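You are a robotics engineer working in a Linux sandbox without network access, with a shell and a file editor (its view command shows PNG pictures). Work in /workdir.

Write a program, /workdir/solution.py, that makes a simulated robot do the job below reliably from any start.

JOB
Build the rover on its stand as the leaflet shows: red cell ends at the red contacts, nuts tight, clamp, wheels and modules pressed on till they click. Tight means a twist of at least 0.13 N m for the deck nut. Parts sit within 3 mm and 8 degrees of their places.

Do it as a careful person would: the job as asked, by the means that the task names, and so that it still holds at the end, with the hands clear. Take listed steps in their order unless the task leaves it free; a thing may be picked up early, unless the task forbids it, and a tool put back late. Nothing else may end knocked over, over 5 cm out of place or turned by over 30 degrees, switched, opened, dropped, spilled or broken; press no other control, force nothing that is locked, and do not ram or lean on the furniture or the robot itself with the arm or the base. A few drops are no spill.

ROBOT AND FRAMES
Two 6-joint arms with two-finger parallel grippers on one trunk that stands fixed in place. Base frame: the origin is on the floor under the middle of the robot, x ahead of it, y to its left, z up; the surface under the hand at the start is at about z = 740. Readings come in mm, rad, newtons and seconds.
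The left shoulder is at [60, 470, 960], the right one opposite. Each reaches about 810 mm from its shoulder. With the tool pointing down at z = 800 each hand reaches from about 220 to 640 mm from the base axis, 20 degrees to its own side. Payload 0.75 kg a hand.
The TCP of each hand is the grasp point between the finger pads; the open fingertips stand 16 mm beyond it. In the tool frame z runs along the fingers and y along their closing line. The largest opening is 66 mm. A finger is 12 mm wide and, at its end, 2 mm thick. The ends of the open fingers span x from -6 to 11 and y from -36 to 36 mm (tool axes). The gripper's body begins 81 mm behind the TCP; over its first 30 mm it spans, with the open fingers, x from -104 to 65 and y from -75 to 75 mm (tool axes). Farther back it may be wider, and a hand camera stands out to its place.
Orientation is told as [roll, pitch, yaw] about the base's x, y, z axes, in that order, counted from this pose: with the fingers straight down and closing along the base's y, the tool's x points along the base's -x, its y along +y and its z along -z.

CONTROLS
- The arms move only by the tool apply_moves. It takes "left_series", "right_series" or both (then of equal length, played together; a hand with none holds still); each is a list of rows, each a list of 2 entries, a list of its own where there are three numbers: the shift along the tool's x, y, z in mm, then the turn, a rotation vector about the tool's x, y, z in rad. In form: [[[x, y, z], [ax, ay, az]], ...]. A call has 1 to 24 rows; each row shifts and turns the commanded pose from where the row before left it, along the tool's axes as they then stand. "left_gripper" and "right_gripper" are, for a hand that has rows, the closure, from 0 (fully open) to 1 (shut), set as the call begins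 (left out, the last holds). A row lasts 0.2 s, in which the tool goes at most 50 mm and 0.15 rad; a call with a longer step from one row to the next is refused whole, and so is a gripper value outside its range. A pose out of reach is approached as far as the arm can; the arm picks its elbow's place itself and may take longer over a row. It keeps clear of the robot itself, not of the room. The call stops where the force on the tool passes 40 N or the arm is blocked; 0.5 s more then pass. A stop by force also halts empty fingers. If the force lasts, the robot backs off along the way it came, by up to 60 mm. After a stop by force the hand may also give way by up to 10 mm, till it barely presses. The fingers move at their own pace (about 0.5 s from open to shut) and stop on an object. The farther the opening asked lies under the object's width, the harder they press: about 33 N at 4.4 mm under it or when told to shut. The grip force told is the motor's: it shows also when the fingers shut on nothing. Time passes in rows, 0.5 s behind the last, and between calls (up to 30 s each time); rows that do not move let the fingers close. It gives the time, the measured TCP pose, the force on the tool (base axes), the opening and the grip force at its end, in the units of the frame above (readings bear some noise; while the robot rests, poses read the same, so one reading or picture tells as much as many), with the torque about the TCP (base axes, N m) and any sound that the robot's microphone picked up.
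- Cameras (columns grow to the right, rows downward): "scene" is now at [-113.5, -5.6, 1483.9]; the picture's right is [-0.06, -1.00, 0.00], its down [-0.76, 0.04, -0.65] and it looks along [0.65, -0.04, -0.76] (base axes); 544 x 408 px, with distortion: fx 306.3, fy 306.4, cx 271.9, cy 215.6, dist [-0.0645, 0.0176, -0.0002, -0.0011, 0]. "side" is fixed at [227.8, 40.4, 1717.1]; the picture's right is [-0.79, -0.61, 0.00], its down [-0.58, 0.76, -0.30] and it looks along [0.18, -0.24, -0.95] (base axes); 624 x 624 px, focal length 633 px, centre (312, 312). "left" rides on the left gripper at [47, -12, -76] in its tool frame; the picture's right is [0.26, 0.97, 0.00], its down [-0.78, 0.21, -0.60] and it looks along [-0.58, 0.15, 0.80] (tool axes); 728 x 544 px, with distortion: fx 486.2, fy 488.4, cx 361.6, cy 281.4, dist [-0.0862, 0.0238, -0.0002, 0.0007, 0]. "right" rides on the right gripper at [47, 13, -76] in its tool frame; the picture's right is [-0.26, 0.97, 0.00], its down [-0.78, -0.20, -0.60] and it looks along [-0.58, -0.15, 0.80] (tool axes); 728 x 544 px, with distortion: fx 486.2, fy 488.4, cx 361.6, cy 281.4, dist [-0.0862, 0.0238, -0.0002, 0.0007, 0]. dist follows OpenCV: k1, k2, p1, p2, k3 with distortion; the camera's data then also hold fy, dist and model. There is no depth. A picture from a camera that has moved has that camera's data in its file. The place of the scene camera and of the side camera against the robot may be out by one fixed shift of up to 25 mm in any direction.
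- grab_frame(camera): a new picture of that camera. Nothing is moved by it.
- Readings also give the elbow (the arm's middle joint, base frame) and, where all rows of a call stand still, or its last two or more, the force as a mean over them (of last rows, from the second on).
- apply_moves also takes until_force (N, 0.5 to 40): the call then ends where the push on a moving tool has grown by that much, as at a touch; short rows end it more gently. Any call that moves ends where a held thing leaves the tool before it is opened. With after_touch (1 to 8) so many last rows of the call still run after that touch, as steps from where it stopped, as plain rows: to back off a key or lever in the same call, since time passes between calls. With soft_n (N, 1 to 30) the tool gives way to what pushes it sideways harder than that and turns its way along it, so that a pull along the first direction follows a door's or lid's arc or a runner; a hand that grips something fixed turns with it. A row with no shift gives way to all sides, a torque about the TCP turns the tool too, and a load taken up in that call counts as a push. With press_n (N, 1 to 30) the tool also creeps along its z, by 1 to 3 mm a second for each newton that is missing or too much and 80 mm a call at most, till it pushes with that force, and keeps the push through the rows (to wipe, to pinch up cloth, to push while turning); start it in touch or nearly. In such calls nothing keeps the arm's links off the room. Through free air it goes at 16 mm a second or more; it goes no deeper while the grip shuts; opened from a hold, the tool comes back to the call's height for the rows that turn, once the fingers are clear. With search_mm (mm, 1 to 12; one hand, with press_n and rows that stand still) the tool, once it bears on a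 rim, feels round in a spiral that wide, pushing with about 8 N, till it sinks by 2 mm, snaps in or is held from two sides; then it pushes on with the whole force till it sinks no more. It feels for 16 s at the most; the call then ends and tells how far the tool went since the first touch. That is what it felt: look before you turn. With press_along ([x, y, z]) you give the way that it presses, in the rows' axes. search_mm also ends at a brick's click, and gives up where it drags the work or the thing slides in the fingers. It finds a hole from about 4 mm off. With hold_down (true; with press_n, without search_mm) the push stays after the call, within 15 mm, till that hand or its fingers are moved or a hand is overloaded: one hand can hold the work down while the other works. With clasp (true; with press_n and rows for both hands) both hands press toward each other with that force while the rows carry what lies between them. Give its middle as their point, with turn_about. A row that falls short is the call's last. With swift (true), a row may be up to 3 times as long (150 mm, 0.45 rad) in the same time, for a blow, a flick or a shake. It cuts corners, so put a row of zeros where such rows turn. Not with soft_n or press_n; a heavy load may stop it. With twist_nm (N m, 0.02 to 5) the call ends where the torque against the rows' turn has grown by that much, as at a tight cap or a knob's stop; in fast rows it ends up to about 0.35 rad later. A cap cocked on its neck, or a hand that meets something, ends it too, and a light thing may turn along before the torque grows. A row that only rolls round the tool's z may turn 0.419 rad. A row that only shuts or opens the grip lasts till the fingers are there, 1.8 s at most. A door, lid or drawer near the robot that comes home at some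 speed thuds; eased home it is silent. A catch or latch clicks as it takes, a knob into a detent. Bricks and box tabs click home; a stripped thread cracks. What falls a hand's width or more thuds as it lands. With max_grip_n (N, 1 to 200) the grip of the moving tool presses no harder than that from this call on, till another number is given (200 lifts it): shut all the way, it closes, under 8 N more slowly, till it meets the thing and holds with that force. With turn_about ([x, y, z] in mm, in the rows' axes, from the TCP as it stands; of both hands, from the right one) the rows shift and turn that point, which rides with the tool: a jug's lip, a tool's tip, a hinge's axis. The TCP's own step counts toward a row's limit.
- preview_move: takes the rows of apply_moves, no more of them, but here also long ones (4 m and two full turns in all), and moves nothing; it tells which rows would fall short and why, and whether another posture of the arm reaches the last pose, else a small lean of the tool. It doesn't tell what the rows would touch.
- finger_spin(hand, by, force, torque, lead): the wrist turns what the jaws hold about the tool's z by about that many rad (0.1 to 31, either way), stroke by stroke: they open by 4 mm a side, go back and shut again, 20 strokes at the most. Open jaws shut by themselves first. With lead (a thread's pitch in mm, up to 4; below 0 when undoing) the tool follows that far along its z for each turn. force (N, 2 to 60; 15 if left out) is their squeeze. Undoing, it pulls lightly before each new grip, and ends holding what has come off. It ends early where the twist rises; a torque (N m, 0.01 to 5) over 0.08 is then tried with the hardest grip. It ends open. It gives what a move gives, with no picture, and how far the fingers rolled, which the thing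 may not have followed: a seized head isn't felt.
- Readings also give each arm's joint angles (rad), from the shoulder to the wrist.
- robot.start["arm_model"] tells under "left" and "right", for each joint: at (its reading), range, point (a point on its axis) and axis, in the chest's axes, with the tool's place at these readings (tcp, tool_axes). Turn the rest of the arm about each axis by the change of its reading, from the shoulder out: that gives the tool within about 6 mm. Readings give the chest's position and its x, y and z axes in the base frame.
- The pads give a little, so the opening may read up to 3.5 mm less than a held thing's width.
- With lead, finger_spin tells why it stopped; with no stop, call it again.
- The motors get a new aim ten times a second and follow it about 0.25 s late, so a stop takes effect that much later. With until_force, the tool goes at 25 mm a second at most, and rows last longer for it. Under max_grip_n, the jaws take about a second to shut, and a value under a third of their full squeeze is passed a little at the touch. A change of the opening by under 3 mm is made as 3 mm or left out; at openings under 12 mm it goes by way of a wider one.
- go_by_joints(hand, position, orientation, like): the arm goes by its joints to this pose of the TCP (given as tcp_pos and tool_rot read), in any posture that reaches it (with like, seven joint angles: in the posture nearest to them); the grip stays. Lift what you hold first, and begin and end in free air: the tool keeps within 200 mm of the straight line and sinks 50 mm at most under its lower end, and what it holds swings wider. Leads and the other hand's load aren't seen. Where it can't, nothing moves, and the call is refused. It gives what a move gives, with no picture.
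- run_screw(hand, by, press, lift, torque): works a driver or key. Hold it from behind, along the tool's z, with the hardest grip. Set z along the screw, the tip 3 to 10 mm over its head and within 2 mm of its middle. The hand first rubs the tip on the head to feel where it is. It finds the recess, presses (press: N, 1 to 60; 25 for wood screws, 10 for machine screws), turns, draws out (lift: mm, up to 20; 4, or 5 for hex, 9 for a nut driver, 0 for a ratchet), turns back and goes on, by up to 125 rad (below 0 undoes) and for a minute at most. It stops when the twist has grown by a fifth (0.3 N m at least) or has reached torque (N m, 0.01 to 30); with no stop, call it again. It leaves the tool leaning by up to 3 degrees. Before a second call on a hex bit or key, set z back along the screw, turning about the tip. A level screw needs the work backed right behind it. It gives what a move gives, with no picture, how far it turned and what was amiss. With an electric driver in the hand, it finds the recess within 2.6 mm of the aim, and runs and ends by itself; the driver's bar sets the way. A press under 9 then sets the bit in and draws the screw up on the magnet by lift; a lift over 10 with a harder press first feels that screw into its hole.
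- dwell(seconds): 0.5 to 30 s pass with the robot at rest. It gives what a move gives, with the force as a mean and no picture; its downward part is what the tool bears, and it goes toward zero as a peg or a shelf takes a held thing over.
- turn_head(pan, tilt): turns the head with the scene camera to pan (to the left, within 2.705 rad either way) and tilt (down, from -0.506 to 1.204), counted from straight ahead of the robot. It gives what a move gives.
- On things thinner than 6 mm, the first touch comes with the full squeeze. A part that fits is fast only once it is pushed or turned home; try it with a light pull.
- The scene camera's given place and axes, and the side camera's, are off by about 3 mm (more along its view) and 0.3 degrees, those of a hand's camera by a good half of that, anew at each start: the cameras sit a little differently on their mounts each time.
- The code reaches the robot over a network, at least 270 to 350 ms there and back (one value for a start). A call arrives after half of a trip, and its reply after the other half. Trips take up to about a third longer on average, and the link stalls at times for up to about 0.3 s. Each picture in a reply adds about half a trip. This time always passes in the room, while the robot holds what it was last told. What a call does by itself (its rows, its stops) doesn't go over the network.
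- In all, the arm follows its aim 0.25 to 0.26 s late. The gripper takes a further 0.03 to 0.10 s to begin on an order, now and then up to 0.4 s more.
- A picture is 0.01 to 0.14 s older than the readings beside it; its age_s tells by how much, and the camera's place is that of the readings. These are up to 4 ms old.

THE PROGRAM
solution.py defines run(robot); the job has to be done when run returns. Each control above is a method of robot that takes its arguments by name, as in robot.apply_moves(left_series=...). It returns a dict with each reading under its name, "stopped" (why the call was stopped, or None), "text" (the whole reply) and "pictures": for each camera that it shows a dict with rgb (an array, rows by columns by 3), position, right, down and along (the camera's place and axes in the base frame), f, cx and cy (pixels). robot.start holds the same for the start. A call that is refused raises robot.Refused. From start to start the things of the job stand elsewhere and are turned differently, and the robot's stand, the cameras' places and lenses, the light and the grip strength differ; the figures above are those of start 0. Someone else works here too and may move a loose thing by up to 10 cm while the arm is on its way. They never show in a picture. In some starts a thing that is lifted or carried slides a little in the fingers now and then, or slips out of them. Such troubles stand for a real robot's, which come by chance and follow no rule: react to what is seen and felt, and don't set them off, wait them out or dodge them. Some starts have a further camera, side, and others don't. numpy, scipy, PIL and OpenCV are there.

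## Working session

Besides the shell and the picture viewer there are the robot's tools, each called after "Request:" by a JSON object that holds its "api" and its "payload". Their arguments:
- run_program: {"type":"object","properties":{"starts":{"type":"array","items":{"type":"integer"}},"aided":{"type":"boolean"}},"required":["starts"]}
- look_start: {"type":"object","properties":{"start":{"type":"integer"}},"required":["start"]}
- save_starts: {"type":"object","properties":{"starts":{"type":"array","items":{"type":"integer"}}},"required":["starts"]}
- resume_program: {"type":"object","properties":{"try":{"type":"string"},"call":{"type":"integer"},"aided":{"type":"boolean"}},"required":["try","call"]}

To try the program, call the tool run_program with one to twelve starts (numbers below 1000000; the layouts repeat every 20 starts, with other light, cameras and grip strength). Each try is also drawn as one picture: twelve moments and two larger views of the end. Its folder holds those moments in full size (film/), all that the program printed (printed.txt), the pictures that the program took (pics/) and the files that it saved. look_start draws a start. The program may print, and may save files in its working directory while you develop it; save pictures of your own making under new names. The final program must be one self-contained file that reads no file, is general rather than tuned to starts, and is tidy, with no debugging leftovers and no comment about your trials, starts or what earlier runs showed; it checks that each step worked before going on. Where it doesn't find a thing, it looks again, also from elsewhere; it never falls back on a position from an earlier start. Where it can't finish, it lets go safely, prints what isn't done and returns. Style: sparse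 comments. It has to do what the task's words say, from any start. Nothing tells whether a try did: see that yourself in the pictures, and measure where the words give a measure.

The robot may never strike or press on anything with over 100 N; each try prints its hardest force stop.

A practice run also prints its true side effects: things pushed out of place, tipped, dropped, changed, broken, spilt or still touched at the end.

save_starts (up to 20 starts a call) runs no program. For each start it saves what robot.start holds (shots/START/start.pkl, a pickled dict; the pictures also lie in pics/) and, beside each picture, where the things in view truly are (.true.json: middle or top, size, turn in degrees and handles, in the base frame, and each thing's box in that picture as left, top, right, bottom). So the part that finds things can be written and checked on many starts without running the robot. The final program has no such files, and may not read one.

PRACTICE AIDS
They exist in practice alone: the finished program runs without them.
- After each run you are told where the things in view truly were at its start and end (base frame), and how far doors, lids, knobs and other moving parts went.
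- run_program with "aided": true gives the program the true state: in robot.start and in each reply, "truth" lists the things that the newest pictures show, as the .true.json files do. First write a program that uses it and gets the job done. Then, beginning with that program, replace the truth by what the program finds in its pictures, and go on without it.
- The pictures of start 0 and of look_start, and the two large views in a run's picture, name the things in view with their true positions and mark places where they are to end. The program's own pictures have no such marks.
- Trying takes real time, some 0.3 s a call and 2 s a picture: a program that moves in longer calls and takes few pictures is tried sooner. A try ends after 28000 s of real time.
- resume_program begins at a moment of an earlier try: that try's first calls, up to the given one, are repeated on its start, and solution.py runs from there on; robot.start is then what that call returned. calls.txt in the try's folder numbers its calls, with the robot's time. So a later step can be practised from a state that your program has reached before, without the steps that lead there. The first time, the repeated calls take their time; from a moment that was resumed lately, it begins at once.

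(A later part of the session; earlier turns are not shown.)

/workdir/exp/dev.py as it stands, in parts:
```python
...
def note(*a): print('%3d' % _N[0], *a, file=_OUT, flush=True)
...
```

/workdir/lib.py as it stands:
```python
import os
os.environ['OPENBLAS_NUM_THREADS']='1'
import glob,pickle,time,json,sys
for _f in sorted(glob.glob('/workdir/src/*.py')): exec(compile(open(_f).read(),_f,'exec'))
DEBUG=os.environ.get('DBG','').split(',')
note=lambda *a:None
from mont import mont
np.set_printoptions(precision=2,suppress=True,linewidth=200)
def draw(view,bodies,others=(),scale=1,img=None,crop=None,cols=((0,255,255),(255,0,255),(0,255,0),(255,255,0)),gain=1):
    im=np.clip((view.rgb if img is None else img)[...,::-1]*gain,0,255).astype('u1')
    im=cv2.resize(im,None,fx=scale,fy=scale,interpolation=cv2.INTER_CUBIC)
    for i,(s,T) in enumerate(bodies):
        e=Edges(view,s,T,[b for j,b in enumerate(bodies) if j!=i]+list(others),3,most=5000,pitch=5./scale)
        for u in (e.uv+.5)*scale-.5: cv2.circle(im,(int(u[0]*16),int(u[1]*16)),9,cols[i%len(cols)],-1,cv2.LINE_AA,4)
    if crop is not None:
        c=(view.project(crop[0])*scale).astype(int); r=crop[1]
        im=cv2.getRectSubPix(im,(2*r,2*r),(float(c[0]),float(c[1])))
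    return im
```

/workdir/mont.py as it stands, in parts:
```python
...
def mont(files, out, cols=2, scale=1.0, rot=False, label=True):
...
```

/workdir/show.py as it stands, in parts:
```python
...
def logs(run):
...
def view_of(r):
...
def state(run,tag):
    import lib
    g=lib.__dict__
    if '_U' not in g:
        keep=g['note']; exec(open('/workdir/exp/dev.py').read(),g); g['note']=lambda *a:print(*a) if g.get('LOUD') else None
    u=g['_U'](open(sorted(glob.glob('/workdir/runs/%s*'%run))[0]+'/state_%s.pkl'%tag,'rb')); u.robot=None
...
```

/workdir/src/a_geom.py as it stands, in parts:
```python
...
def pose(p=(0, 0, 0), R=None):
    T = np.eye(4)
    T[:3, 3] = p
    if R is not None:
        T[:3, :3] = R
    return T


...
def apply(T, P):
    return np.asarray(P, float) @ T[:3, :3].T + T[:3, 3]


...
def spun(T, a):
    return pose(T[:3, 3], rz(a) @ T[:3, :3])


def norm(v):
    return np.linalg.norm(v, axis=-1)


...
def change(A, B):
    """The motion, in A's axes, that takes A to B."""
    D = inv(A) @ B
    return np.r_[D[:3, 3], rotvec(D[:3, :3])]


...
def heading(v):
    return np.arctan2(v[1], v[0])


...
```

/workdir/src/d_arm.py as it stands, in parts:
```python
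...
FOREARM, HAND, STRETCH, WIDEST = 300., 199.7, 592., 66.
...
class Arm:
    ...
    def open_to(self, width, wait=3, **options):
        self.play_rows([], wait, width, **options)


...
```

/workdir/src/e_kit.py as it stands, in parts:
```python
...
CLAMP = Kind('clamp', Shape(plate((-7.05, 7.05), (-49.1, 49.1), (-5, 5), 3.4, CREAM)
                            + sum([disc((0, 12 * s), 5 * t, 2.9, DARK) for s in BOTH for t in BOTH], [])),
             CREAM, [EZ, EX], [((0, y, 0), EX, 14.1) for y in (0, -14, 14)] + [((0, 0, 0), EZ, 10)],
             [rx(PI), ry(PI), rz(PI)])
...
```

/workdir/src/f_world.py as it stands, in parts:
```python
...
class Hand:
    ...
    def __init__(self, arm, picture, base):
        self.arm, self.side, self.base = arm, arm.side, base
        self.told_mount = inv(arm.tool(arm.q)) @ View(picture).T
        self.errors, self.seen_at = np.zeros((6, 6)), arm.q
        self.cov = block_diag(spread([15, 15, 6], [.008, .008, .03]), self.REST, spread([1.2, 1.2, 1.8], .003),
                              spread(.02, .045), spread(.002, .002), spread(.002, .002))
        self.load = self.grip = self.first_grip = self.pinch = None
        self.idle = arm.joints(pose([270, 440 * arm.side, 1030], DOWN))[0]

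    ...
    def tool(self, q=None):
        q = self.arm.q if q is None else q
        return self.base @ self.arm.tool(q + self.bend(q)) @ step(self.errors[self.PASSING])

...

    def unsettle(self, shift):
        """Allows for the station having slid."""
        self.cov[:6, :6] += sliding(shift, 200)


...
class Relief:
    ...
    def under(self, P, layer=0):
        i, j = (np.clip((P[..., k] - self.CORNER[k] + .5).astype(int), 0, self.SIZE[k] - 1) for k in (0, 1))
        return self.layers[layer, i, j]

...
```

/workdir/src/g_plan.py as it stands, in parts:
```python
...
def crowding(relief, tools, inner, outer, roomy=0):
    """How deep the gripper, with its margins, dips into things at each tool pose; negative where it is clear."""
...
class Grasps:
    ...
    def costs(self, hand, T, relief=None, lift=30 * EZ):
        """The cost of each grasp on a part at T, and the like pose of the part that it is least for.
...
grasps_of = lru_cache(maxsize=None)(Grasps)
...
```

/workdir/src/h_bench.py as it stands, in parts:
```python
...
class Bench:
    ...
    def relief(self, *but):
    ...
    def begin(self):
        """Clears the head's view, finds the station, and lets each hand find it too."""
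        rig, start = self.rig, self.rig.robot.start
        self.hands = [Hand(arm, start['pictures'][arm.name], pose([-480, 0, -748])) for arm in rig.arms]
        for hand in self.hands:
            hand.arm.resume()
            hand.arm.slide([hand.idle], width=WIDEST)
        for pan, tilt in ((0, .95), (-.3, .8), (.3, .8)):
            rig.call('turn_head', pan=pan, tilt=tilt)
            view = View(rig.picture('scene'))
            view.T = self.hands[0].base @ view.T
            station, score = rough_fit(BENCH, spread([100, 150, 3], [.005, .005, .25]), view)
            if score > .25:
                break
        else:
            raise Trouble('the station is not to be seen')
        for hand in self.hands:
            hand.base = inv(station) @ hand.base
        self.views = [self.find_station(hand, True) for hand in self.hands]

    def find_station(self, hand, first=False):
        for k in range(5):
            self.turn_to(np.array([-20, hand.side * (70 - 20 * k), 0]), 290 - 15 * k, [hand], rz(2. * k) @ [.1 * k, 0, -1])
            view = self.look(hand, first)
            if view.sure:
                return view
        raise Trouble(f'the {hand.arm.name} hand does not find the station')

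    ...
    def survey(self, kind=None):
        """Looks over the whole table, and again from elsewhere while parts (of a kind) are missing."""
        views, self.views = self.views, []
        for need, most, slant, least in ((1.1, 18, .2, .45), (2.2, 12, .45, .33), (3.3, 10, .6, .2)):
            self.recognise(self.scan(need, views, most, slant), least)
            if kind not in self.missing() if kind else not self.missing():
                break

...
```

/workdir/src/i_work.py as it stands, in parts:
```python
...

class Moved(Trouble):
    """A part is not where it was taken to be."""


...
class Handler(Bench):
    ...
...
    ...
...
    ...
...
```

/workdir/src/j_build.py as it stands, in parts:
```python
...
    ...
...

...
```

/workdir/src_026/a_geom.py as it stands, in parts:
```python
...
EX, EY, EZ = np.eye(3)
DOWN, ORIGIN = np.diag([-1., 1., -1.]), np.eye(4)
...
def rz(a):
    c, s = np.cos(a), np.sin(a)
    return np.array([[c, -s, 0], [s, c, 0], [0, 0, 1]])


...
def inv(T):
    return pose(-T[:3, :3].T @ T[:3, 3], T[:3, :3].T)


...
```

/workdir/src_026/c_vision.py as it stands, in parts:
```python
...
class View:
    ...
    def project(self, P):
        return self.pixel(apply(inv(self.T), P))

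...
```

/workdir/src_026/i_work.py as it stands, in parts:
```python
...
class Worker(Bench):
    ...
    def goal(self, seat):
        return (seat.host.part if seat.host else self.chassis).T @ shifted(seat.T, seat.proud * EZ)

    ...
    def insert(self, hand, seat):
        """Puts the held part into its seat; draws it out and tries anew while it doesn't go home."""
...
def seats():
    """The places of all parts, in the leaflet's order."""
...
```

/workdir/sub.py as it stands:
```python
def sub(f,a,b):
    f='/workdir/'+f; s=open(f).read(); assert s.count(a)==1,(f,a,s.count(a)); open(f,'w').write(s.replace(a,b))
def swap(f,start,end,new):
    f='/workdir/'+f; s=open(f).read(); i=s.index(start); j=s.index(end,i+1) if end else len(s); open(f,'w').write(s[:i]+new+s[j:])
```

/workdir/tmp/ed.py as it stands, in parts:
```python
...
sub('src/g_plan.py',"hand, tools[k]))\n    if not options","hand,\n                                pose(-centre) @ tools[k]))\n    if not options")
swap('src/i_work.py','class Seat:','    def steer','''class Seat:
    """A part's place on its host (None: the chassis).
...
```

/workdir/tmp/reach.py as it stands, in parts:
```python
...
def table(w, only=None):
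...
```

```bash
        self.glide(hand, here @ pose([0, 0, -15]), free=False)

    def lose(self, part, views=()):
        """Forgets where a part is and looks for it."""
        self.parts.remove(part)
        self.search_near(part.kind, part.T[:3, 3], views)
        raise Moved(f'the {part.kind.name} was not where it should be')

    def approach(self, hand, part, G, width):
        """Brings the open hand near a grasp, with two looks on the way."""
        planned = part.T
        self.use(hand)
        if hand.arm.width < WIDEST - 3:
            hand.arm.open_to(WIDEST, 1)
        for back in (min(part.kind.girth / 4, 14) + 65, 32):
            tool = part.T @ G @ pose([0, 0, -back])
            if back > 40:
                self.go(hand, tool if strain(hand, tool[None])[0] < np.inf else part.T @ G @ pose([0, 0, -40]))
            else:
                if crowding(self.relief(part), tool[None], WIDEST, WIDEST, 1)[0] > -2:
                    hand.arm.open_to(width + 16, 1)
                self.glide(hand, tool, 20.)
            view = self.look(hand)
            if part.seat or part is self.chassis:
                continue
            if not self.review(part, view):
                self.shunned.append(part.T @ G)
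                self.back_off(hand)
                self.lose(part, [view])
            distance, turn = part.kind.off(part.T, planned)
            if distance > 6 or turn > .15:
                self.back_off(hand, 25)
                raise Moved(f'the {part.kind.name} lay otherwise')

    def seize(self, hand, part, g, twist=0.):
        """Shuts the fingers on a part. One that lies askew to them by a twist is squared as they close."""
        grasps, arm = grasps_of(part.kind), hand.arm
        G, width = inv(part.T) @ spun(part.T, twist) @ grasps.poses[g], grasps.width[g]
        self.approach(hand, part, G, width)
        tool = part.T @ G
        if crowding(self.relief(part), tool[None], width, width + 4)[0] > 1.5:
            self.shunned.append(tool)
            raise Moved(f'no room round the {part.kind.name}')
        arm.open_to(WIDEST if twist else self.opening(part, tool, width), 1)
        self.glide(hand, tool @ pose([0, 0, -13]))
        for back in (8, 3.5, 0, 0, 0):
            if back or norm(change(hand.tool(), tool)[:3]) > .9:
                self.steer(hand, tool @ pose([0, 0, -back]), way=tool[:3, 2])
        note('at grasp', change(hand.tool(), tool), arm.force)
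        arm.open_to(0, 4, max_grip_n=200)
        note('width', arm.width, width)
        if not width - 5 < arm.width < width + 2:
            arm.open_to(max(arm.width, width) + 10)
            self.back_off(hand)
            self.shunned.append(tool)
            if part.seat or part is self.chassis:
                raise Moved(f'the {part.kind.name} was not caught')
            self.lose(part)

    def take_up(self, hand, part, g, twist=0.):
        """Grips a part and notes how it sits in the hand, squared and centred by the fingers."""
        self.seize(hand, part, g, twist)
        middle, closing, width = part.kind.pinches[grasps_of(part.kind).pinch[g]]
        grip = inv(hand.tool()) @ part.T
        R, centre = grip[:3, :3], apply(grip, middle)
        across = EY - R[:, 2] * R[1, 2] if part.kind.round or part.kind is DECK else R @ closing * np.sign(R[1] @ closing)
        R = swing(across, EY) @ R
        hand.load, hand.pinch = part, (centre * [1, 0, 1], width)
        hand.grip = hand.first_grip = pose(centre * [1, 0, 1] - R @ middle, R)

    def pick(self, hand, part, g, start, twist):
        part.T = spun(start, -twist)
        self.take_up(hand, part, g, twist)
        self.glide(hand, shifted(hand.tool(), EZ * max(25, self.relief().under(part.T[:3, 3], 3) + 12)), 8., False)

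    def feel_load(self, hand, view):
        """Finds in a view how the held part sits."""
        part, tool = hand.load, hand.tool()
        if hand.arm.width < hand.pinch[1] - 6:
            raise Stopped(f'the {part.kind.name} has left the fingers')
        others = self.finder.fixed + self.bodies(part)
        A = adjoint(inv(hand.first_grip) @ pose(hand.pinch[0]))
        firm, slid = (Fit(part.kind.shape, tool @ hand.first_grip, A @ cov @ A.T, [view], others, worth=60)
                      for cov in (spread([.6, .9, .6], [.006, .015, .006]), spread([3, 1, 3], [.012, .12, .012])))
        note('load', firm.count, '%.2f %.2f' % (firm.share, slid.share), *[np.linalg.solve(A, change(tool @ hand.first_grip, f.T)) * [1, 1, 1, 1e3, 1e3, 1e3] for f in (firm, slid)])
        if slid.share > 1.2 * firm.share + .04 + 4 / (slid.count + 1):
            firm, hand.first_grip = slid, inv(tool) @ slid.T
        hand.grip = inv(tool) @ firm.T

    def release(self, hand):
        part = hand.load
        part.T, part.views, hand.load = hand.held, [], None
        hand.arm.ease(wait=3, width=self.opening(part, hand.tool(), hand.pinch[1] - 2))
        self.back_off(hand, 40 + part.kind.girth / 4)
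        hand.arm.open_to(WIDEST, 1)

    def set_down(self, hand, T):
        """Lays the held part down, to take it anew."""
        part = hand.load
        self.go(hand, shifted(T, 28 * EZ) @ inv(hand.grip), 35.)
        self.feel_load(hand, self.look(hand))
        tool = T @ inv(hand.grip)
        self.glide(hand, shifted(tool, 8 * EZ))
        for height in (4, 1, -1.5):
            self.steer(hand, shifted(tool, height * EZ), free=height > 2)
        hand.arm.ease()
        self.release(hand)
        view = self.look(hand)
        if not self.review(part, view):
            self.lose(part, [view])

    def plan(self, part, goal, lift=30 * EZ, without=None):
        """The first move that takes a part toward a goal, with the twist that the fingers are to give it."""
        relief, kind = self.relief(part, without), part.kind
        low = apply(part.T, kind.shape.hull)[:, 2].min()
        for twist in (0, .5, -.5, .9, -.9) if kind is CLAMP else (0,):
            swept = np.vstack([apply(spun(part.T, twist * f), kind.shape.points) for f in (.3, .6, 1)])
            try:
                if not twist or relief.under(swept, 2).max() < low + 1.5:
                    hand, g, start, end, final = plan_carry(self.hands, relief, kind, spun(part.T, twist), goal, lift, self.shunned)
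                    tool = start @ grasps_of(kind).poses[g]
                    if not twist or crowding(self.relief(without), tool[None], WIDEST, WIDEST)[0] < 0:
                        note('plan', kind.name, hand.arm.name, final, plan_carry.note, twist, tool[:3, 2], (end @ grasps_of(kind).poses[g])[:3, 2], end[:3, 3], grasps_of(kind).poses[g][:3, 3])
                        return hand, g, start, twist, end, final
            except Trouble as why:
                note('no plan', twist, why)
        return None

    def park(self, part):
        """Lays a part that is in the way on a free spot of the mat."""
        relief, kind = self.relief(part), part.kind
        away = self.relief()
        for spot in parking_spots(away, kind, [part.T[:3, 3]], 4):
            if plan := self.plan(part, relief.dropped(kind.shape, pose(spot, kind.levelled(part.T)[:3, :3]))):
                hand, g, start, twist, end, _ = plan
                self.pick(hand, part, g, start, twist)
                return self.set_down(hand, end)
        raise Trouble(f'the {kind.name} is in the way')

    def hold_in_place(self, part, way):
        """The hand and the grasp that are best to push a part along a way."""
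        grasps = grasps_of(part.kind)
        options = [(hand, *grasps.costs(hand, part.T, self.relief(part), way)) for hand in self.hands]
        hand, costs, poses = min(options, key=lambda o: (o[1] + grasps.cost).min())
        g = (costs + grasps.cost).argmin()
        if costs[g] == np.inf:
            raise Trouble(f'no grasp reaches the {part.kind.name}')
        part.T = poses[g]
        return hand, g

    def haul(self, distance):
        """Slides the station along x, by the foot of one of the chassis's front studs."""
        way, force, moved = EX * np.sign(distance), 0., 0.
        hand, g = self.hold_in_place(self.chassis, distance * EX)
        self.seize(hand, self.chassis, g)
        start, grasped, trouble = hand.tool(), hand.arm.q, None
        try:
            while moved < abs(distance) - 2 and force < 32 and hand.arm.width > 1.5:
                self.steer(hand, shifted(start, way * min(moved + 5, abs(distance))), way=way, free=False, force=force * way)
                before, moved = moved, (hand.tool() - start)[:3, 3] @ way
                force += 2.5 * (moved - before < 2)
                note('  haul', force, (hand.tool() - start)[:3, 3], change(start, hand.tool())[3:], hand.arm.force, hand.arm.width)
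            hand.arm.ease()
        except Stopped as why:
            trouble = why
        slid = pose((start - hand.tool())[:3, 3] * [1, 1, 0])
        hand.arm.open_to(16)
        for each in self.hands:
            each.base = slid @ each.base
            each.unsettle(8.)
        self.back_off(hand, 55)
        for each in sorted(self.hands, key=lambda h: h is not hand):
            self.find_station(each)
        shift = hand.tool(grasped) @ inv(start)
        turn = rz(heading(shift[:, 0]))
        shift = pose((hand.tool(grasped)[:3, 3] - turn @ start[:3, 3]) * [1, 1, 0], turn)
        self.finder.table = shift @ self.finder.table
        note('hauled', trouble, change(ORIGIN, shift), change(ORIGIN, self.finder.table))
        for part in self.parts:
            x, y = part.T[:2, 3]
            if not (MAT_X[0] < x < MAT_X[1] and abs(y) < MAT_Y):
                part.T, part.views = shift @ part.T, []
E
cat > src/j_build.py <<'E'


# ---------------------------------------------------------------- fitting parts

class Fitter(Handler):
    """Puts parts into their seats."""

    def __init__(self, rig):
        super().__init__(rig)
        self.planned, self.heard = None, 0

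    def goal(self, seat):
        return (seat.host.part if seat.host else self.chassis).T @ shifted(seat.T, seat.proud * EZ)

    def sense(self, hand, seat):
        """One look at a seat and at the held part."""
        view = self.look(hand)
        if seat.mark and not seat.part:
            goal, others = self.goal(seat), self.bodies(self.chassis, seat.host and seat.host.part)
            fit = Fit(seat.mark, goal, world_spread(goal, [.5, .5, .1], .001), [view], others, worth=40)
            note('mark', fit.count, '%.2f' % fit.share, fit.T[:3, 3] - goal[:3, 3])
            if fit.count > 12 and fit.share > .3:
                seat.T = seat.T @ pose(change(goal, fit.T)[:3])
        if hand.load:
            self.feel_load(hand, view)
        return view

    def over(self, hand, seat, height, aside=0.):
        """The tool pose that holds the part over its seat."""
        goal = seat.kind.nearest(self.goal(seat), self.planned)
        return shifted(goal, seat.way * height + aside) @ inv(hand.grip)

    def tip(self, hand, seat):
        """The held part's tip in the tool's frame, its height over its place, and how far aside it is."""
        goal = seat.kind.nearest(self.goal(seat), hand.held)
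        tip = -seat.tip * seat.way @ goal[:3, :3]
        off = apply(hand.held, tip) - apply(goal, tip)
        return apply(hand.grip, tip), off @ seat.way, off - seat.way * (off @ seat.way)

    def line_up(self, hand, seat, height, aside=0., free=True, force=0 * EZ):
        size = seat.kind.size
        self.steer(hand, self.over(hand, seat, height, aside), self.tip(hand, seat)[0], seat.way,
                   (.6 * size, 3 if seat.kind.round else size), free, force)
        note('  to %.1f' % height, '%.1f' % norm(force), '%.2f' % self.tip(hand, seat)[1], self.tip(hand, seat)[2], hand.arm.force)
        return self.tip(hand, seat)[1]

    def enter(self, hand, seat):
        """Brings the held part past the rims of its seat, feeling round in a spiral where it lands on one."""
        self.line_up(hand, seat, seat.entry + 6.5)
        self.sense(hand, seat)
        for over in (4, 1.7, -.5, -3):
            height = self.line_up(hand, seat, max(seat.entry + over, -.3), free=over > 1)
        u, k = unit(np.cross(seat.way, EX)), 0
        v = np.cross(seat.way, u)
        for _ in range(26):
            if height < seat.inside or k > 17:
                break
            aside = (u * np.cos(2.4 * k) + v * np.sin(2.4 * k)) * .45 * np.sqrt(k)
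            force = (unit(aside - self.tip(hand, seat)[2]) - seat.way) * min(k / 2, 1.5)
            before, height = height, self.line_up(hand, seat, height - (1.5 if k else 2), aside, False, force)
            if before - height < .9:
                k += 1
                if k % 6 == 0:
                    self.sense(hand, seat)
                    height = self.tip(hand, seat)[1]
        return height < seat.inside

    def latched(self):
        return self.rig.catches[self.heard:][-1:] == [1]

    def home(self, hand, seat, slack):
        return self.latched() if seat.clicks else self.tip(hand, seat)[1] < slack

    def drive(self, hand, seat):
        """Pushes an entered part on, harder and harder, till it is home or goes no farther."""
        _, height, aside = self.tip(hand, seat)
        force, push = 0., seat.slant - seat.way
        if height > 14:
            self.glide(hand, self.over(hand, seat, 7), 6., False)
            height = self.tip(hand, seat)[1]
        while force < 2 * seat.push and height > -7 and norm(self.tip(hand, seat)[2]) < 5:
            if self.home(hand, seat, .8) or force and hand.base[:3, :3] @ hand.arm.force @ seat.way > seat.push:
                break
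            before, advance = height, np.clip(height + .3, 1, 3)
            try:
                height = self.line_up(hand, seat, height - advance, aside / 2, False, force * push)
            except Stopped:
                break
            if before - height < .3 * advance or height < 0:
                force += max(1.5, seat.push / 7)
        hand.arm.ease(5 * self.latched() * push @ hand.base[:3, :3])
        if not self.latched():
            self.sense(hand, seat)
        note('seated', self.latched(), self.tip(hand, seat)[1:], hand.arm.force)
        return self.home(hand, seat, 1.7)

    def insert(self, hand, seat):
        """Puts the held part into its seat; draws it out and tries anew while it doesn't go home."""
        self.go(hand, self.over(hand, seat, seat.entry + 24) @ pose([-10 * (seat.kind is NUT), 0, 0]), 35.)
        self.heard, width = len(self.rig.catches), hand.pinch[1]
        for _ in range(3):
            self.sense(hand, seat)
            tool = self.over(hand, seat, 0)[None]
            if strain(hand, tool, -.02)[0] == np.inf or crowding(self.relief(), tool, width, width)[0] > 3:
                note('awkward', strain(hand, tool, -.02), crowding(self.relief(), tool, width, width))
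                return False
            self.glide(hand, self.over(hand, seat, seat.entry + 10))
            if self.enter(hand, seat) and (self.drive(hand, seat) or self.drive(hand, seat)) or self.latched():
                return True
            self.glide(hand, shifted(hand.tool(), seat.way * (seat.entry + 18 - self.tip(hand, seat)[1])), 6., False)
        return False

    def press(self, seat):
        """Presses a part that lies in its seat on till it clicks."""
        hand, g = self.hold_in_place(seat.part, 20 * seat.way)
        self.planned, self.heard = seat.part.T, len(self.rig.catches)
        self.take_up(hand, seat.part, g)
        self.drive(hand, seat)
        self.release(hand)
        self.recheck(hand, seat)
        return self.latched()

    def inspect(self, hand, seat, part):
        """Whether a part that was let go lies in its seat."""
        view, kind = self.sense(hand, seat), part.kind
        goal = kind.nearest(self.goal(seat), part.T)
        others = self.finder.fixed + self.bodies(part)
        fits = [Fit(kind.shape, T, world_spread(T, shift, turn), [view], others)
                for T, shift, turn in ((goal, [.5, .5, .3], .01), (part.T, 2., .06))]
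        note('inspect', *[(f.count, round(f.share, 2), change(goal, f.T) * [1, 1, 1, 1e3, 1e3, 1e3]) for f in fits])
        fit = fits[int(fits[1].score > 1.3 * fits[0].score + 5)]
        part.T = fit.T
        distance, turn = kind.off(fit.T, goal)
        return fit.share > .18 and distance < 2.5 and turn < .12

    def recheck(self, hand, seat):
        """Looks at a seat, if need be from other sides too; empties it if its part is not seen in it."""
        part = seat.part
        for k in range(3):
            if k:
                hand = self.turn_to(self.goal(seat)[:3, 3], 170, along=unit(rz(2.5 * k) @ [.35, 0, -1] - seat.way))
            if self.inspect(hand, seat, part):
                return
        seat.empty()
        part.seat = None
        self.lose(part)

E
python3 - <<'E'
s=open('/workdir/src_026/i_work.py').read()
a=s[s.index('    def stroke('):s.index('    def recheck(')]
b=s[s.index('    def see_face('):s.index('    def recover(')]
c=s[s.index('def seats():'):]
c=c.replace("rx(PI * (s > 0))), 13, 11, 8)","rx(PI * (s > 0))), 13, 11, 8, inside=3.)")
open('/workdir/src/j_build.py','a').write(a.rstrip()+'''


# ---------------------------------------------------------------- the job

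SPAN, LEFT_OFF = 675., 36.


class Builder(Fitter):
    def __init__(self, rig):
        super().__init__(rig)
        self.seats, self.stuck = seats(), None

'''+b+'''    def recover(self):
        """Frees a hand that was stopped; puts back what it holds, or looks for what it has lost."""
        hand, way, self.stuck = self.active, self.stuck, None
        part = hand.load
        if part and not part.seat and hand.arm.width > hand.pinch[1] - 6:
            near = self.planned is not None and norm(hand.held[:3, 3] - self.planned[:3, 3]) < 25
            self.glide(hand, shifted(hand.tool(), 25 * (way if near else EZ)), 8., False)
            return self.set_down(hand, part.T)
        if part:
            part.T, hand.load = hand.held, None
        hand.arm.open_to(max(hand.arm.width, 20) + 6)
        self.back_off(hand, 30)
        if part and not part.seat:
            self.lose(part)

    def persist(self, step_, done, way=EZ, tries=12):
        """Takes a step again and again, recovering from its troubles, till it is done."""
        self.shunned = []
        for _ in range(tries):
            try:
                if self.stuck is not None:
                    self.recover()
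                if not done():
                    step_()
            except (Trouble, np.linalg.LinAlgError) as why:
                print(f'Once more: {why}.')
                note('TROUBLE', why)
                self.stuck = way if isinstance(why, Stopped) or self.active.load else None
            if done() and self.stuck is None:
                return True
        return False

    def choose(self, seat):
        """The nearest part that can be brought to a seat, and the plan for it. Clears the way if there is none."""
        goal, lift = self.goal(seat), seat.way * (seat.entry + 24)
        if all(p.seat for p in self.parts if p.kind is seat.kind):
            self.survey(seat.kind)
        loose = sorted([p for p in self.parts if not p.seat], key=lambda p: norm(p.T[:3, 3] - goal[:3, 3]))
        spares = [p for p in loose if p.kind is seat.kind]
        if not spares:
            raise Trouble(f'no {seat.kind.name} is to be seen')
        for part in spares:
            if part.kind is WHEEL:
                self.see_face(part)
            if plan := self.plan(part, goal, lift):
                return part, plan
        for part, other in itertools.product(spares, loose):
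            near = min(norm(other.T[:3, 3] - T[:3, 3]) for T in (part.T, goal)) < other.kind.size + 80
            if other is not part and near and self.plan(part, goal, lift, other):
                self.park(other)
                raise Moved(f'the {other.kind.name} was in the way')
        self.lose(spares[0])

    def bring(self, seat):
        """Moves a part one step on toward a seat."""
        part, (hand, g, start, twist, self.planned, final) = self.choose(seat)
        self.pick(hand, part, g, start, twist)
        if not final:
            return self.set_down(hand, self.planned)
        if not self.insert(hand, seat):
            self.shunned.append(start @ grasps_of(part.kind).poses[g])
            return self.set_down(hand, start)
        seat.part, part.seat = part, seat
        self.release(hand)
        self.recheck(hand, seat)
        seat.done = self.latched() if seat.clicks else not seat.proud
        if part.kind is DECK:
            self.top = part
        self.finder.ground = Relief([(MAT, ORIGIN)] + self.bodies(*[p for p in self.parts if not p.seat]))

    def advance(self, seat):
        if not seat.part:
            self.bring(seat)
        elif seat.kind is NUT:
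            self.screw_down(seat)
        elif seat.clicks:
            seat.done = self.press(seat)
        else:
            self.recheck(self.turn_to(self.goal(seat)[:3, 3], 170), seat)
            seat.done = True

    def fill(self, seat):
        if not self.persist(lambda: self.advance(seat), lambda: seat.done, seat.way):
            raise Trouble(f'the {seat.kind.name} could not be fitted')
        note('DONE', seat.kind.name)

    def audit(self):
        """While more catches were heard to let go than to take again, presses the clicked parts on once more."""
        clicked = [seat for seat in self.seats if seat.clicks and seat.done]
        for seat in clicked[::-1]:
            self.persist(lambda: self.press(seat), lambda: sum(self.rig.catches) >= len(clicked), seat.way, 1)

    def overreach(self):
        """How far the station has to come nearer till the arms reach all over the chassis with ease."""
        far = np.array([(*at, 0) for at in STUDS[:2]] + [(60, 40, 0), (60, -40, 0)])
        for d in range(0, 100, 4):
            if np.min([norm((far - d * EX - hand.shoulder)[:, :2]) for hand in self.hands], 0).max() < SPAN - 10 * (d > 0):
                break
        return d

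    def draw_near(self):
        """Clears the strip before the station and pulls it nearer."""
        for part in self.parts:
            P = apply(part.T, part.kind.shape.hull)
            if P[:, 2].min() < -2 and P[:, 0].min() < MAT_X[0] and np.abs(P[:, 1]).min() < MAT_Y + 15:
                return self.park(part)
        self.haul(-self.overreach())

    def offset(self):
        return norm(self.finder.table[:2, 3])

    def push_back(self):
        self.haul(self.offset() - LEFT_OFF + 3)

    def build(self):
        self.begin()
        self.survey()
        if self.overreach():
            self.persist(self.draw_near, lambda: self.overreach() < 24)
        for seat in self.seats:
            if seat is self.seats[9]:
                self.persist(self.push_back, lambda: self.offset() < LEFT_OFF + 4)
            self.fill(seat)
            self.audit()


'''+c)
E
cat > exp/r1.py <<'E'
def run(robot):
    try:
        w, cfg = session(robot, Builder); S = w.seats
        for i in cfg.get('steps', range(20)):
            if i == 0 and w.overreach():
                note('overreach', w.overreach()); w.persist(w.draw_near, lambda: w.overreach() < 24); save(w, S, 'h')
            if i == 9: w.persist(w.push_back, lambda: w.offset() < LEFT_OFF + 4)
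            try: w.fill(S[i]); w.audit()
            except Trouble as e:
                note('GAVE UP', e)
                if not cfg.get('goon'): break
            save(w, S, i)
        for h in w.hands: w.rest(h)
    except Exception: note(traceback.format_exc())
E
python3 - <<'E'
s=open('/workdir/exp/dev.py').read()
s=s[:s.index('def session(')]+'''def session(robot, cls):
    spy = _Spy(robot); cfg = json.load(open('/workdir/exp/cfg.json'))
    if cfg.get('resume'):
        u = _U(open('/workdir/runs/%s/state_%s.pkl' % tuple(cfg['resume']), 'rb')); u.robot = spy; w, S, _N[0] = u.load()
        w.finder.table = getattr(w, '_table', ORIGIN)
        w.finder.ground = Relief([(MAT, ORIGIN)] + w.bodies(*[p for p in w.parts if not p.seat]))
        for old, new in zip(S, seats()):
            for k in ('entry', 'tip', 'push', 'slant', 'inside'): setattr(old, k, getattr(new, k))
    else:
        w = cls(Rig(spy)); S = w.seats; w.begin(); w.survey()
        for p in w.parts: note(p.kind.name, '%.2f' % p.merit, p.T[:3, 3], p.T[2, :3])
        note('missing', [k.name for k in w.missing()]); save(w, S, 's')
    return w, cfg
'''
s=s.replace("    w._relief = (None, None)\n","    w._relief = (None, None); w._table = w.finder.table\n")
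open('/workdir/exp/dev.py','w').write(s)
s=open('/workdir/show.py').read()
s=s.replace("    return u.load()","""    g.setdefault('Worker',g['Builder']); w,S,n=u.load(); w.chassis.kind=BODY; w.finder.table=getattr(w,'_table',ORIGIN); w.seats=S
    return w,S,n""")
open('/workdir/show.py','w').write(s)
E
cat > tmp/plans.py <<'E'
from tmp.sv import *
def play(k,run=None):
    w,_,n=state(run or RUNS[k],'s'); S=seats(); out=[]; w.shunned=[]
    def haul(d):
        for h in w.hands: h.base=shifted(h.base,[d,0,0])
        w.finder.table=shifted(w.finder.table,[d,0,0])
        for p in w.parts:
            if p.T[0,3]>133 or abs(p.T[1,3])>350: p.T=shifted(p.T,[d,0,0])
    d=w.overreach(); out.append('d%d'%d)
    if d:
        h,g=w.hold_in_place(w.chassis,-d*EX); G=grasps_of(BODY); print('  haul',h.arm.name,G.poses[g][:3,3],G.poses[g][:3,2],G.cost[g]); haul(d)
    for i,s in enumerate(S):
        if i==9 and d>40:
            h,g=w.hold_in_place(w.chassis,(d-33)*EX); print('  back',h.arm.name,G.poses[g][:3,3],G.poses[g][:3,2],G.cost[g]); haul(33-d)
        goal=w.goal(s); c='X'; ps=sorted([p for p in w.parts if p.kind is s.kind and not p.seat],key=lambda p:norm(p.T[:3,3]-goal[:3,3])); used=ps[0]
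        for p in ps:
            r=w.plan(p,goal,s.way*(s.entry+24))
            if r: c='%.0f'%plan_carry.note[0]+'+'*plan_carry.note[1]+'t'*bool(r[3]); used=p; break
        s.proud=0; used.T=w.goal(s); used.seat=s; s.part=used; out.append(c)
    return out
if __name__=='__main__':
    for k in map(int,sys.argv[1:]):
        print('%-3d'%k,' '.join('%-4s'%c for c in play(k)),flush=True)
E
(./py tmp/plans.py 0 1 2 3 4 5 6 7 8 > tmp/a.txt 2>&1 &  ./py tmp/plans.py 10 12 13 14 15 16 17 18 19 > tmp/b.txt 2>&1; wait); echo '         motR motL clmp whR  whL  cell cell sp   sp   sp   sp   deck nut  nut  nut  nut  ctrl drv  snd  rng'; cat tmp/a.txt tmp/b.txt
```

```text
def sub(f,a,b):
    f='/workdir/'+f; s=open(f).read(); assert s.count(a)==1,(f,a,s.count(a)); open(f,'w').write(s.replace(a,b))
def swap(f,start,end,new):
    f='/workdir/'+f; s=open(f).read(); i=s.index(start); j=s.index(end,i+1) if end else len(s); open(f,'w').write(s[:i]+new+s[j:])
         motR motL clmp whR  whL  cell cell sp   sp   sp   sp   deck nut  nut  nut  nut  ctrl drv  snd  rng
0   d0   1    2    4    0    2    4    8+   0    11+  0    0    3    0    0    0    0    5+   3    1    10+ 
1   d0   1    2    2    0    0    2    2    0    1    0    0    0    0    0    0    1    2    1    8+   9+  
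2   d0   1    13+  3    0    2    7+   9+   1    2    0    0    2    0    1    0    0    5+   5    1    8+  
3   d0   3    1    X    0    0    1    1    2    4+   0    0    0    1    1    0    0    1    1    8+   13++
4   d0   1    2    2    0    2    3    8+   0    0    0    0    2    0    0    0    0    5+   3    1    9+  
5   d0   1    3    3    0    0    3    4    1    2    0    0    0    0    1    0    0    6+   1    9+   8+  
6   d0   2    17++ 4    0    2    7+   10+  1    2    0    0    2    1    1    0    0    5+   6+   10+  8+  
7   d0   1    2    2    0    0    2    2    0    1    0    0    0    0    0    0    0    1    1    3    8+  
8   d0   1    2    2    0    2    4    9+   0    0    0    0    2    0    0    0    0    5+   3    1    8+  
  haul left [-73.05  50.52  41.27] [-0.   -0.34 -0.94] 0.1
  back right [-73.05 -50.52  41.27] [-0.    0.34 -0.94] 0.1
10  d84  2    2    10+  1    0    2    2    2    4    0    1    0    1    4    0    1    7    2    1    8+  
12  d0   1    5    2    0    1    6+   7+   0    1    0    0    1    0    0    0    0    5+   4    1    9+  
  haul right [-73.05 -50.52  41.27] [-0.    0.34 -0.94] 0.1
  back right [-73.05 -50.52  41.27] [-0.    0.34 -0.94] 0.1
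13  d52  1    3    3    0    1    4    5    1    2    0    0    1    1    1    0    0    8+   2    3    9+  
14  d0   4    1    11+t 1    0    1    1    3    5+   0    1    0    1    1    0    1    2    1    1    9+  
15  d0   1    2    2t   0    0    2    2    0    1    0    0    0    0    1    0    0    1    1    1    8+  
16  d0   2    2    4    0    0    2    2    1    5+   0    0    0    0    1    0    1    1    1    1    8+  
17  d0   1    2    2    0    2    3    8+   0    0    0    0    2    0    0    0    0    5+   2    1    9+  
  haul left [-73.05  50.52  41.27] [-0.   -0.34 -0.94] 0.1
  back left [-73.05  50.52  41.27] [-0.   -0.34 -0.94] 0.1
18  d88  2    2    4t   1    0    2    2    2    6+   0    4    0    1    6+   0    1    12+  2    10+  9+  
19  d0   1    3    3    0    1    4    5    1    2    0    0    0    1    1    0    1    4    4    1    9+  
```

```bash
cd /workdir && cat > tmp/e.py <<'E'
import sys; sys.path.insert(0,'/workdir')
from sub import *
swap('src/i_work.py','''        shift = hand.tool(grasped) @ inv(start)''','''        for part in self.parts:
            x, y''','''        shift, self.finder.table = hand.drift() @ inv(self.finder.table), hand.drift()
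        note('hauled', trouble, change(ORIGIN, shift), *[change(ORIGIN, h.drift()) for h in self.hands])
''')
sub('src/i_work.py','start, grasped, trouble = hand.tool(), hand.arm.q, None','start, trouble = hand.tool(), None')
sub('src/f_world.py','''    def unsettle(self, shift):''','''    def drift(self):
        """The level motion of the table against the station since the anchor, joint angles and their tool pose, was set."""
        now, then = self.tool(self.anchor[0]), self.anchor[1]
        turn = rz(heading((now @ inv(then))[:, 0]))
        return pose((now[:3, 3] - turn @ then[:3, 3]) * [1, 1, 0], turn)

    def unsettle(self, shift):''')
sub('src/f_world.py','self.load = self.grip = self.first_grip = self.pinch = None','self.load = self.grip = self.first_grip = self.pinch = self.anchor = None')
sub('src/h_bench.py','''        self.views = [self.find_station(hand, True) for hand in self.hands]
''','''        self.views = [self.find_station(hand, True) for hand in self.hands]
        seen_from = [hand.seen_at for hand in self.hands]
        self.survey()
        for hand, q in zip(self.hands, seen_from):
            hand.anchor = q, hand.tool(q)
''')
sub('src/h_bench.py','''finds the station, and lets each hand find it too."""''','''finds the station, lets each hand find it too, and looks for the parts."""''')
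sub('src/j_build.py','''        self.begin()
        self.survey()
''','''        self.begin()
''')
sub('src/j_build.py','norm(self.finder.table[:2, 3])','norm(self.active.drift()[:2, 3])')
sub('src/j_build.py','SPAN, LEFT_OFF = 675., 36.','SPAN, LEFT_OFF = 675., 44.')
sub('src/j_build.py','self.haul(self.offset() - LEFT_OFF + 3)','self.haul(self.offset() - LEFT_OFF + 5)')
sub('src/j_build.py','self.offset() < LEFT_OFF + 4','self.offset() < LEFT_OFF')
sub('exp/r1.py','w.offset() < LEFT_OFF + 4','w.offset() < LEFT_OFF')
sub('exp/dev.py','w.begin(); w.survey()','w.begin()')
E
python3 tmp/e.py; cat > tmp/x.py <<'E'
from tmp.sv import *
import lib; lib.LOUD=1
w,_,n=state(RUNS[3],'s'); S=seats(); w.shunned=[]
p=[p for p in w.parts if p.kind is CLAMP][0]; print(p.T)
print(w.plan(p,w.goal(S[2]),30*EZ))
G=grasps_of(CLAMP); rel=w.relief(p)
for tw in (.5,-.5,.9,-.9):
    T=spun(p.T,tw); print(tw,[G.costs(h,T,rel)[0].min() for h in w.hands],[G.costs(h,T)[0].min() for h in w.hands], rel.under(np.vstack([apply(spun(p.T, tw * f), CLAMP.shape.points) for f in (.3, .6, 1)]),2).max())
E
./py tmp/x.py; ./py show.py 026_start3 $(cd /workdir && grep -m1 "clamp" runs/026_start3/out.txt | awk '{print $1}') -p >/dev/null 2>&1; ls runs/026_start3/pics | head -9
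```

```text
[[  1.     0.09   0.   130.09]
 [ -0.09   1.    -0.   -43.03]
 [ -0.     0.     1.     4.97]
 [  0.     0.     0.     1.  ]]
no plan 0 no grasp reaches the clamp
no plan 0.5 no grasp reaches the clamp
None
0.5 [np.float64(inf), np.float64(inf)] [np.float64(0.21728540289745138), np.float64(inf)] 1.1641532e-10
-0.5 [np.float64(inf), np.float64(1.340944740724096)] [np.float64(inf), np.float64(0.9010846351804658)] 1.1641532e-10
0.9 [np.float64(inf), np.float64(inf)] [np.float64(1.1828585203676139), np.float64(inf)] 14.620967
-0.9 [np.float64(inf), np.float64(inf)] [np.float64(inf), np.float64(0.8337072871819884)] 30.77513
000_left.json
000_left.png
000_right.json
000_right.png
000_scene.json
000_scene.png
000_side.json
000_side.png
007_scene.json
```

```bash
cd /workdir && cat > tmp/e.py <<'E'
import sys; sys.path.insert(0,'/workdir')
from sub import *
sub('src/i_work.py','(0, .5, -.5, .9, -.9) if kind is CLAMP','(0, .3, -.3, .5, -.5, .7, -.7, .9, -.9) if kind is CLAMP')
sub('src/i_work.py','''                    if not twist or crowding(self.relief(without), tool[None], WIDEST, WIDEST)[0] < 0:''','''                    if not twist or crowding(self.relief(without), tool[None], gape(twist) - 4, gape(twist))[0] < 0:''')
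sub('src/i_work.py','arm.open_to(WIDEST if twist else','arm.open_to(gape(twist) if twist else')
sub('src/i_work.py','''class Moved(Trouble):''','''def gape(twist):
    """The opening that takes in the clamp when it lies askew."""
    return 26 + 44 * abs(twist)


class Moved(Trouble):''')
sub('src/i_work.py','''                    hand.arm.open_to(width + 16, 1)''','''                    hand.arm.open_to(width, 1)''')
sub('src/i_work.py','''        self.approach(hand, part, G, width)''','''        self.approach(hand, part, G, gape(twist) if twist else width + 16)''')
sub('src/i_work.py','''        """Brings the open hand near a grasp, with two looks on the way."""''','''        """Brings the hand near a grasp, with two looks on the way. It opens to at least a width."""''')
E
python3 tmp/e.py; ./py tmp/plans.py 3 14 | cut -c1-60; python3 build.py exp/dev.py exp/r1.py; echo '{"steps":[0,1,2]}' > exp/cfg.json
```

```text
3   d0   3    1    X    0    0    1    1    2    4+   0    0
14  d0   4    1    11+t 1    0    1    1    3    5+   0    1
```

```bash
cd /workdir && cat > tmp/x.py <<'E'
from tmp.sv import *
w,_,n=state(RUNS[3],'s'); S=seats(); w.shunned=[]
p=[p for p in w.parts if p.kind is CLAMP][0]
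G=grasps_of(CLAMP); rel=w.relief(p)
for tw in (.3,-.3,.5,-.5,.7,-.7):
    T=spun(p.T,tw)
    for h in w.hands:
        c,P=G.costs(h,T,rel); c=c+G.cost
        for g in np.argsort(c)[:3]:
            if c[g]<np.inf:
                tool=P[g]@G.poses[g]; print(tw,h.arm.name,'%.1f'%c[g],tool[:3,3],tool[:3,2],[crowding(r,tool[None],gape(tw)-4,gape(tw))[0] for r in (rel,w.relief())])
E
./py tmp/x.py; cat > tmp/y.py <<'E'
from show import *
L=logs('026_start3'); P=np.array([150,-43,0.])
c=sorted([(norm(view_of(r).project(P)-[364,272]),k) for k,r in L.items() if k<40])[:2]; print(c)
mont([draw(view_of(L[k]),[],img=view_of(L[k]).raw) for _,k in c],'/workdir/tmp/m.png',2,.7)
E
./py tmp/y.py
```

```text
-0.3 right 4.0 [120.83 -65.57  16.3 ] [ 0.19  0.46 -0.87] [np.float64(-0.056596565130166754), np.float64(0.07330436706542898)]
-0.3 right 4.0 [120.83 -65.57  16.3 ] [ 0.19  0.46 -0.87] [np.float64(-0.056596565130166754), np.float64(0.07330436706542898)]
-0.3 right 4.0 [120.83 -65.57  16.3 ] [ 0.19  0.46 -0.87] [np.float64(-0.056596565130166754), np.float64(0.07330436706542898)]
-0.5 right 2.9 [116.53 -63.28  16.3 ] [ 0.28  0.42 -0.87] [np.float64(9.627277374267578), np.float64(9.627277374267578)]
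-0.5 right 2.9 [116.53 -63.28  16.3 ] [ 0.28  0.42 -0.87] [np.float64(9.627277374267578), np.float64(9.627277374267578)]
-0.5 right 2.9 [116.53 -63.28  16.3 ] [ 0.28  0.42 -0.87] [np.float64(9.627277374267578), np.float64(9.627277374267578)]
-0.7 right 5.8 [126.79 -46.31  19.61] [ 0.36  0.35 -0.87] [np.float64(44.064544677734375), np.float64(44.064544677734375)]
-0.7 right 5.8 [126.79 -46.31  19.61] [ 0.36  0.35 -0.87] [np.float64(44.064544677734375), np.float64(44.064544677734375)]
-0.7 right 5.8 [126.79 -46.31  19.61] [ 0.36  0.35 -0.87] [np.float64(44.064544677734375), np.float64(44.064544677734375)]
[(np.float64(96.79572212212345), 21), (np.float64(222.76801229568454), 39)]
```

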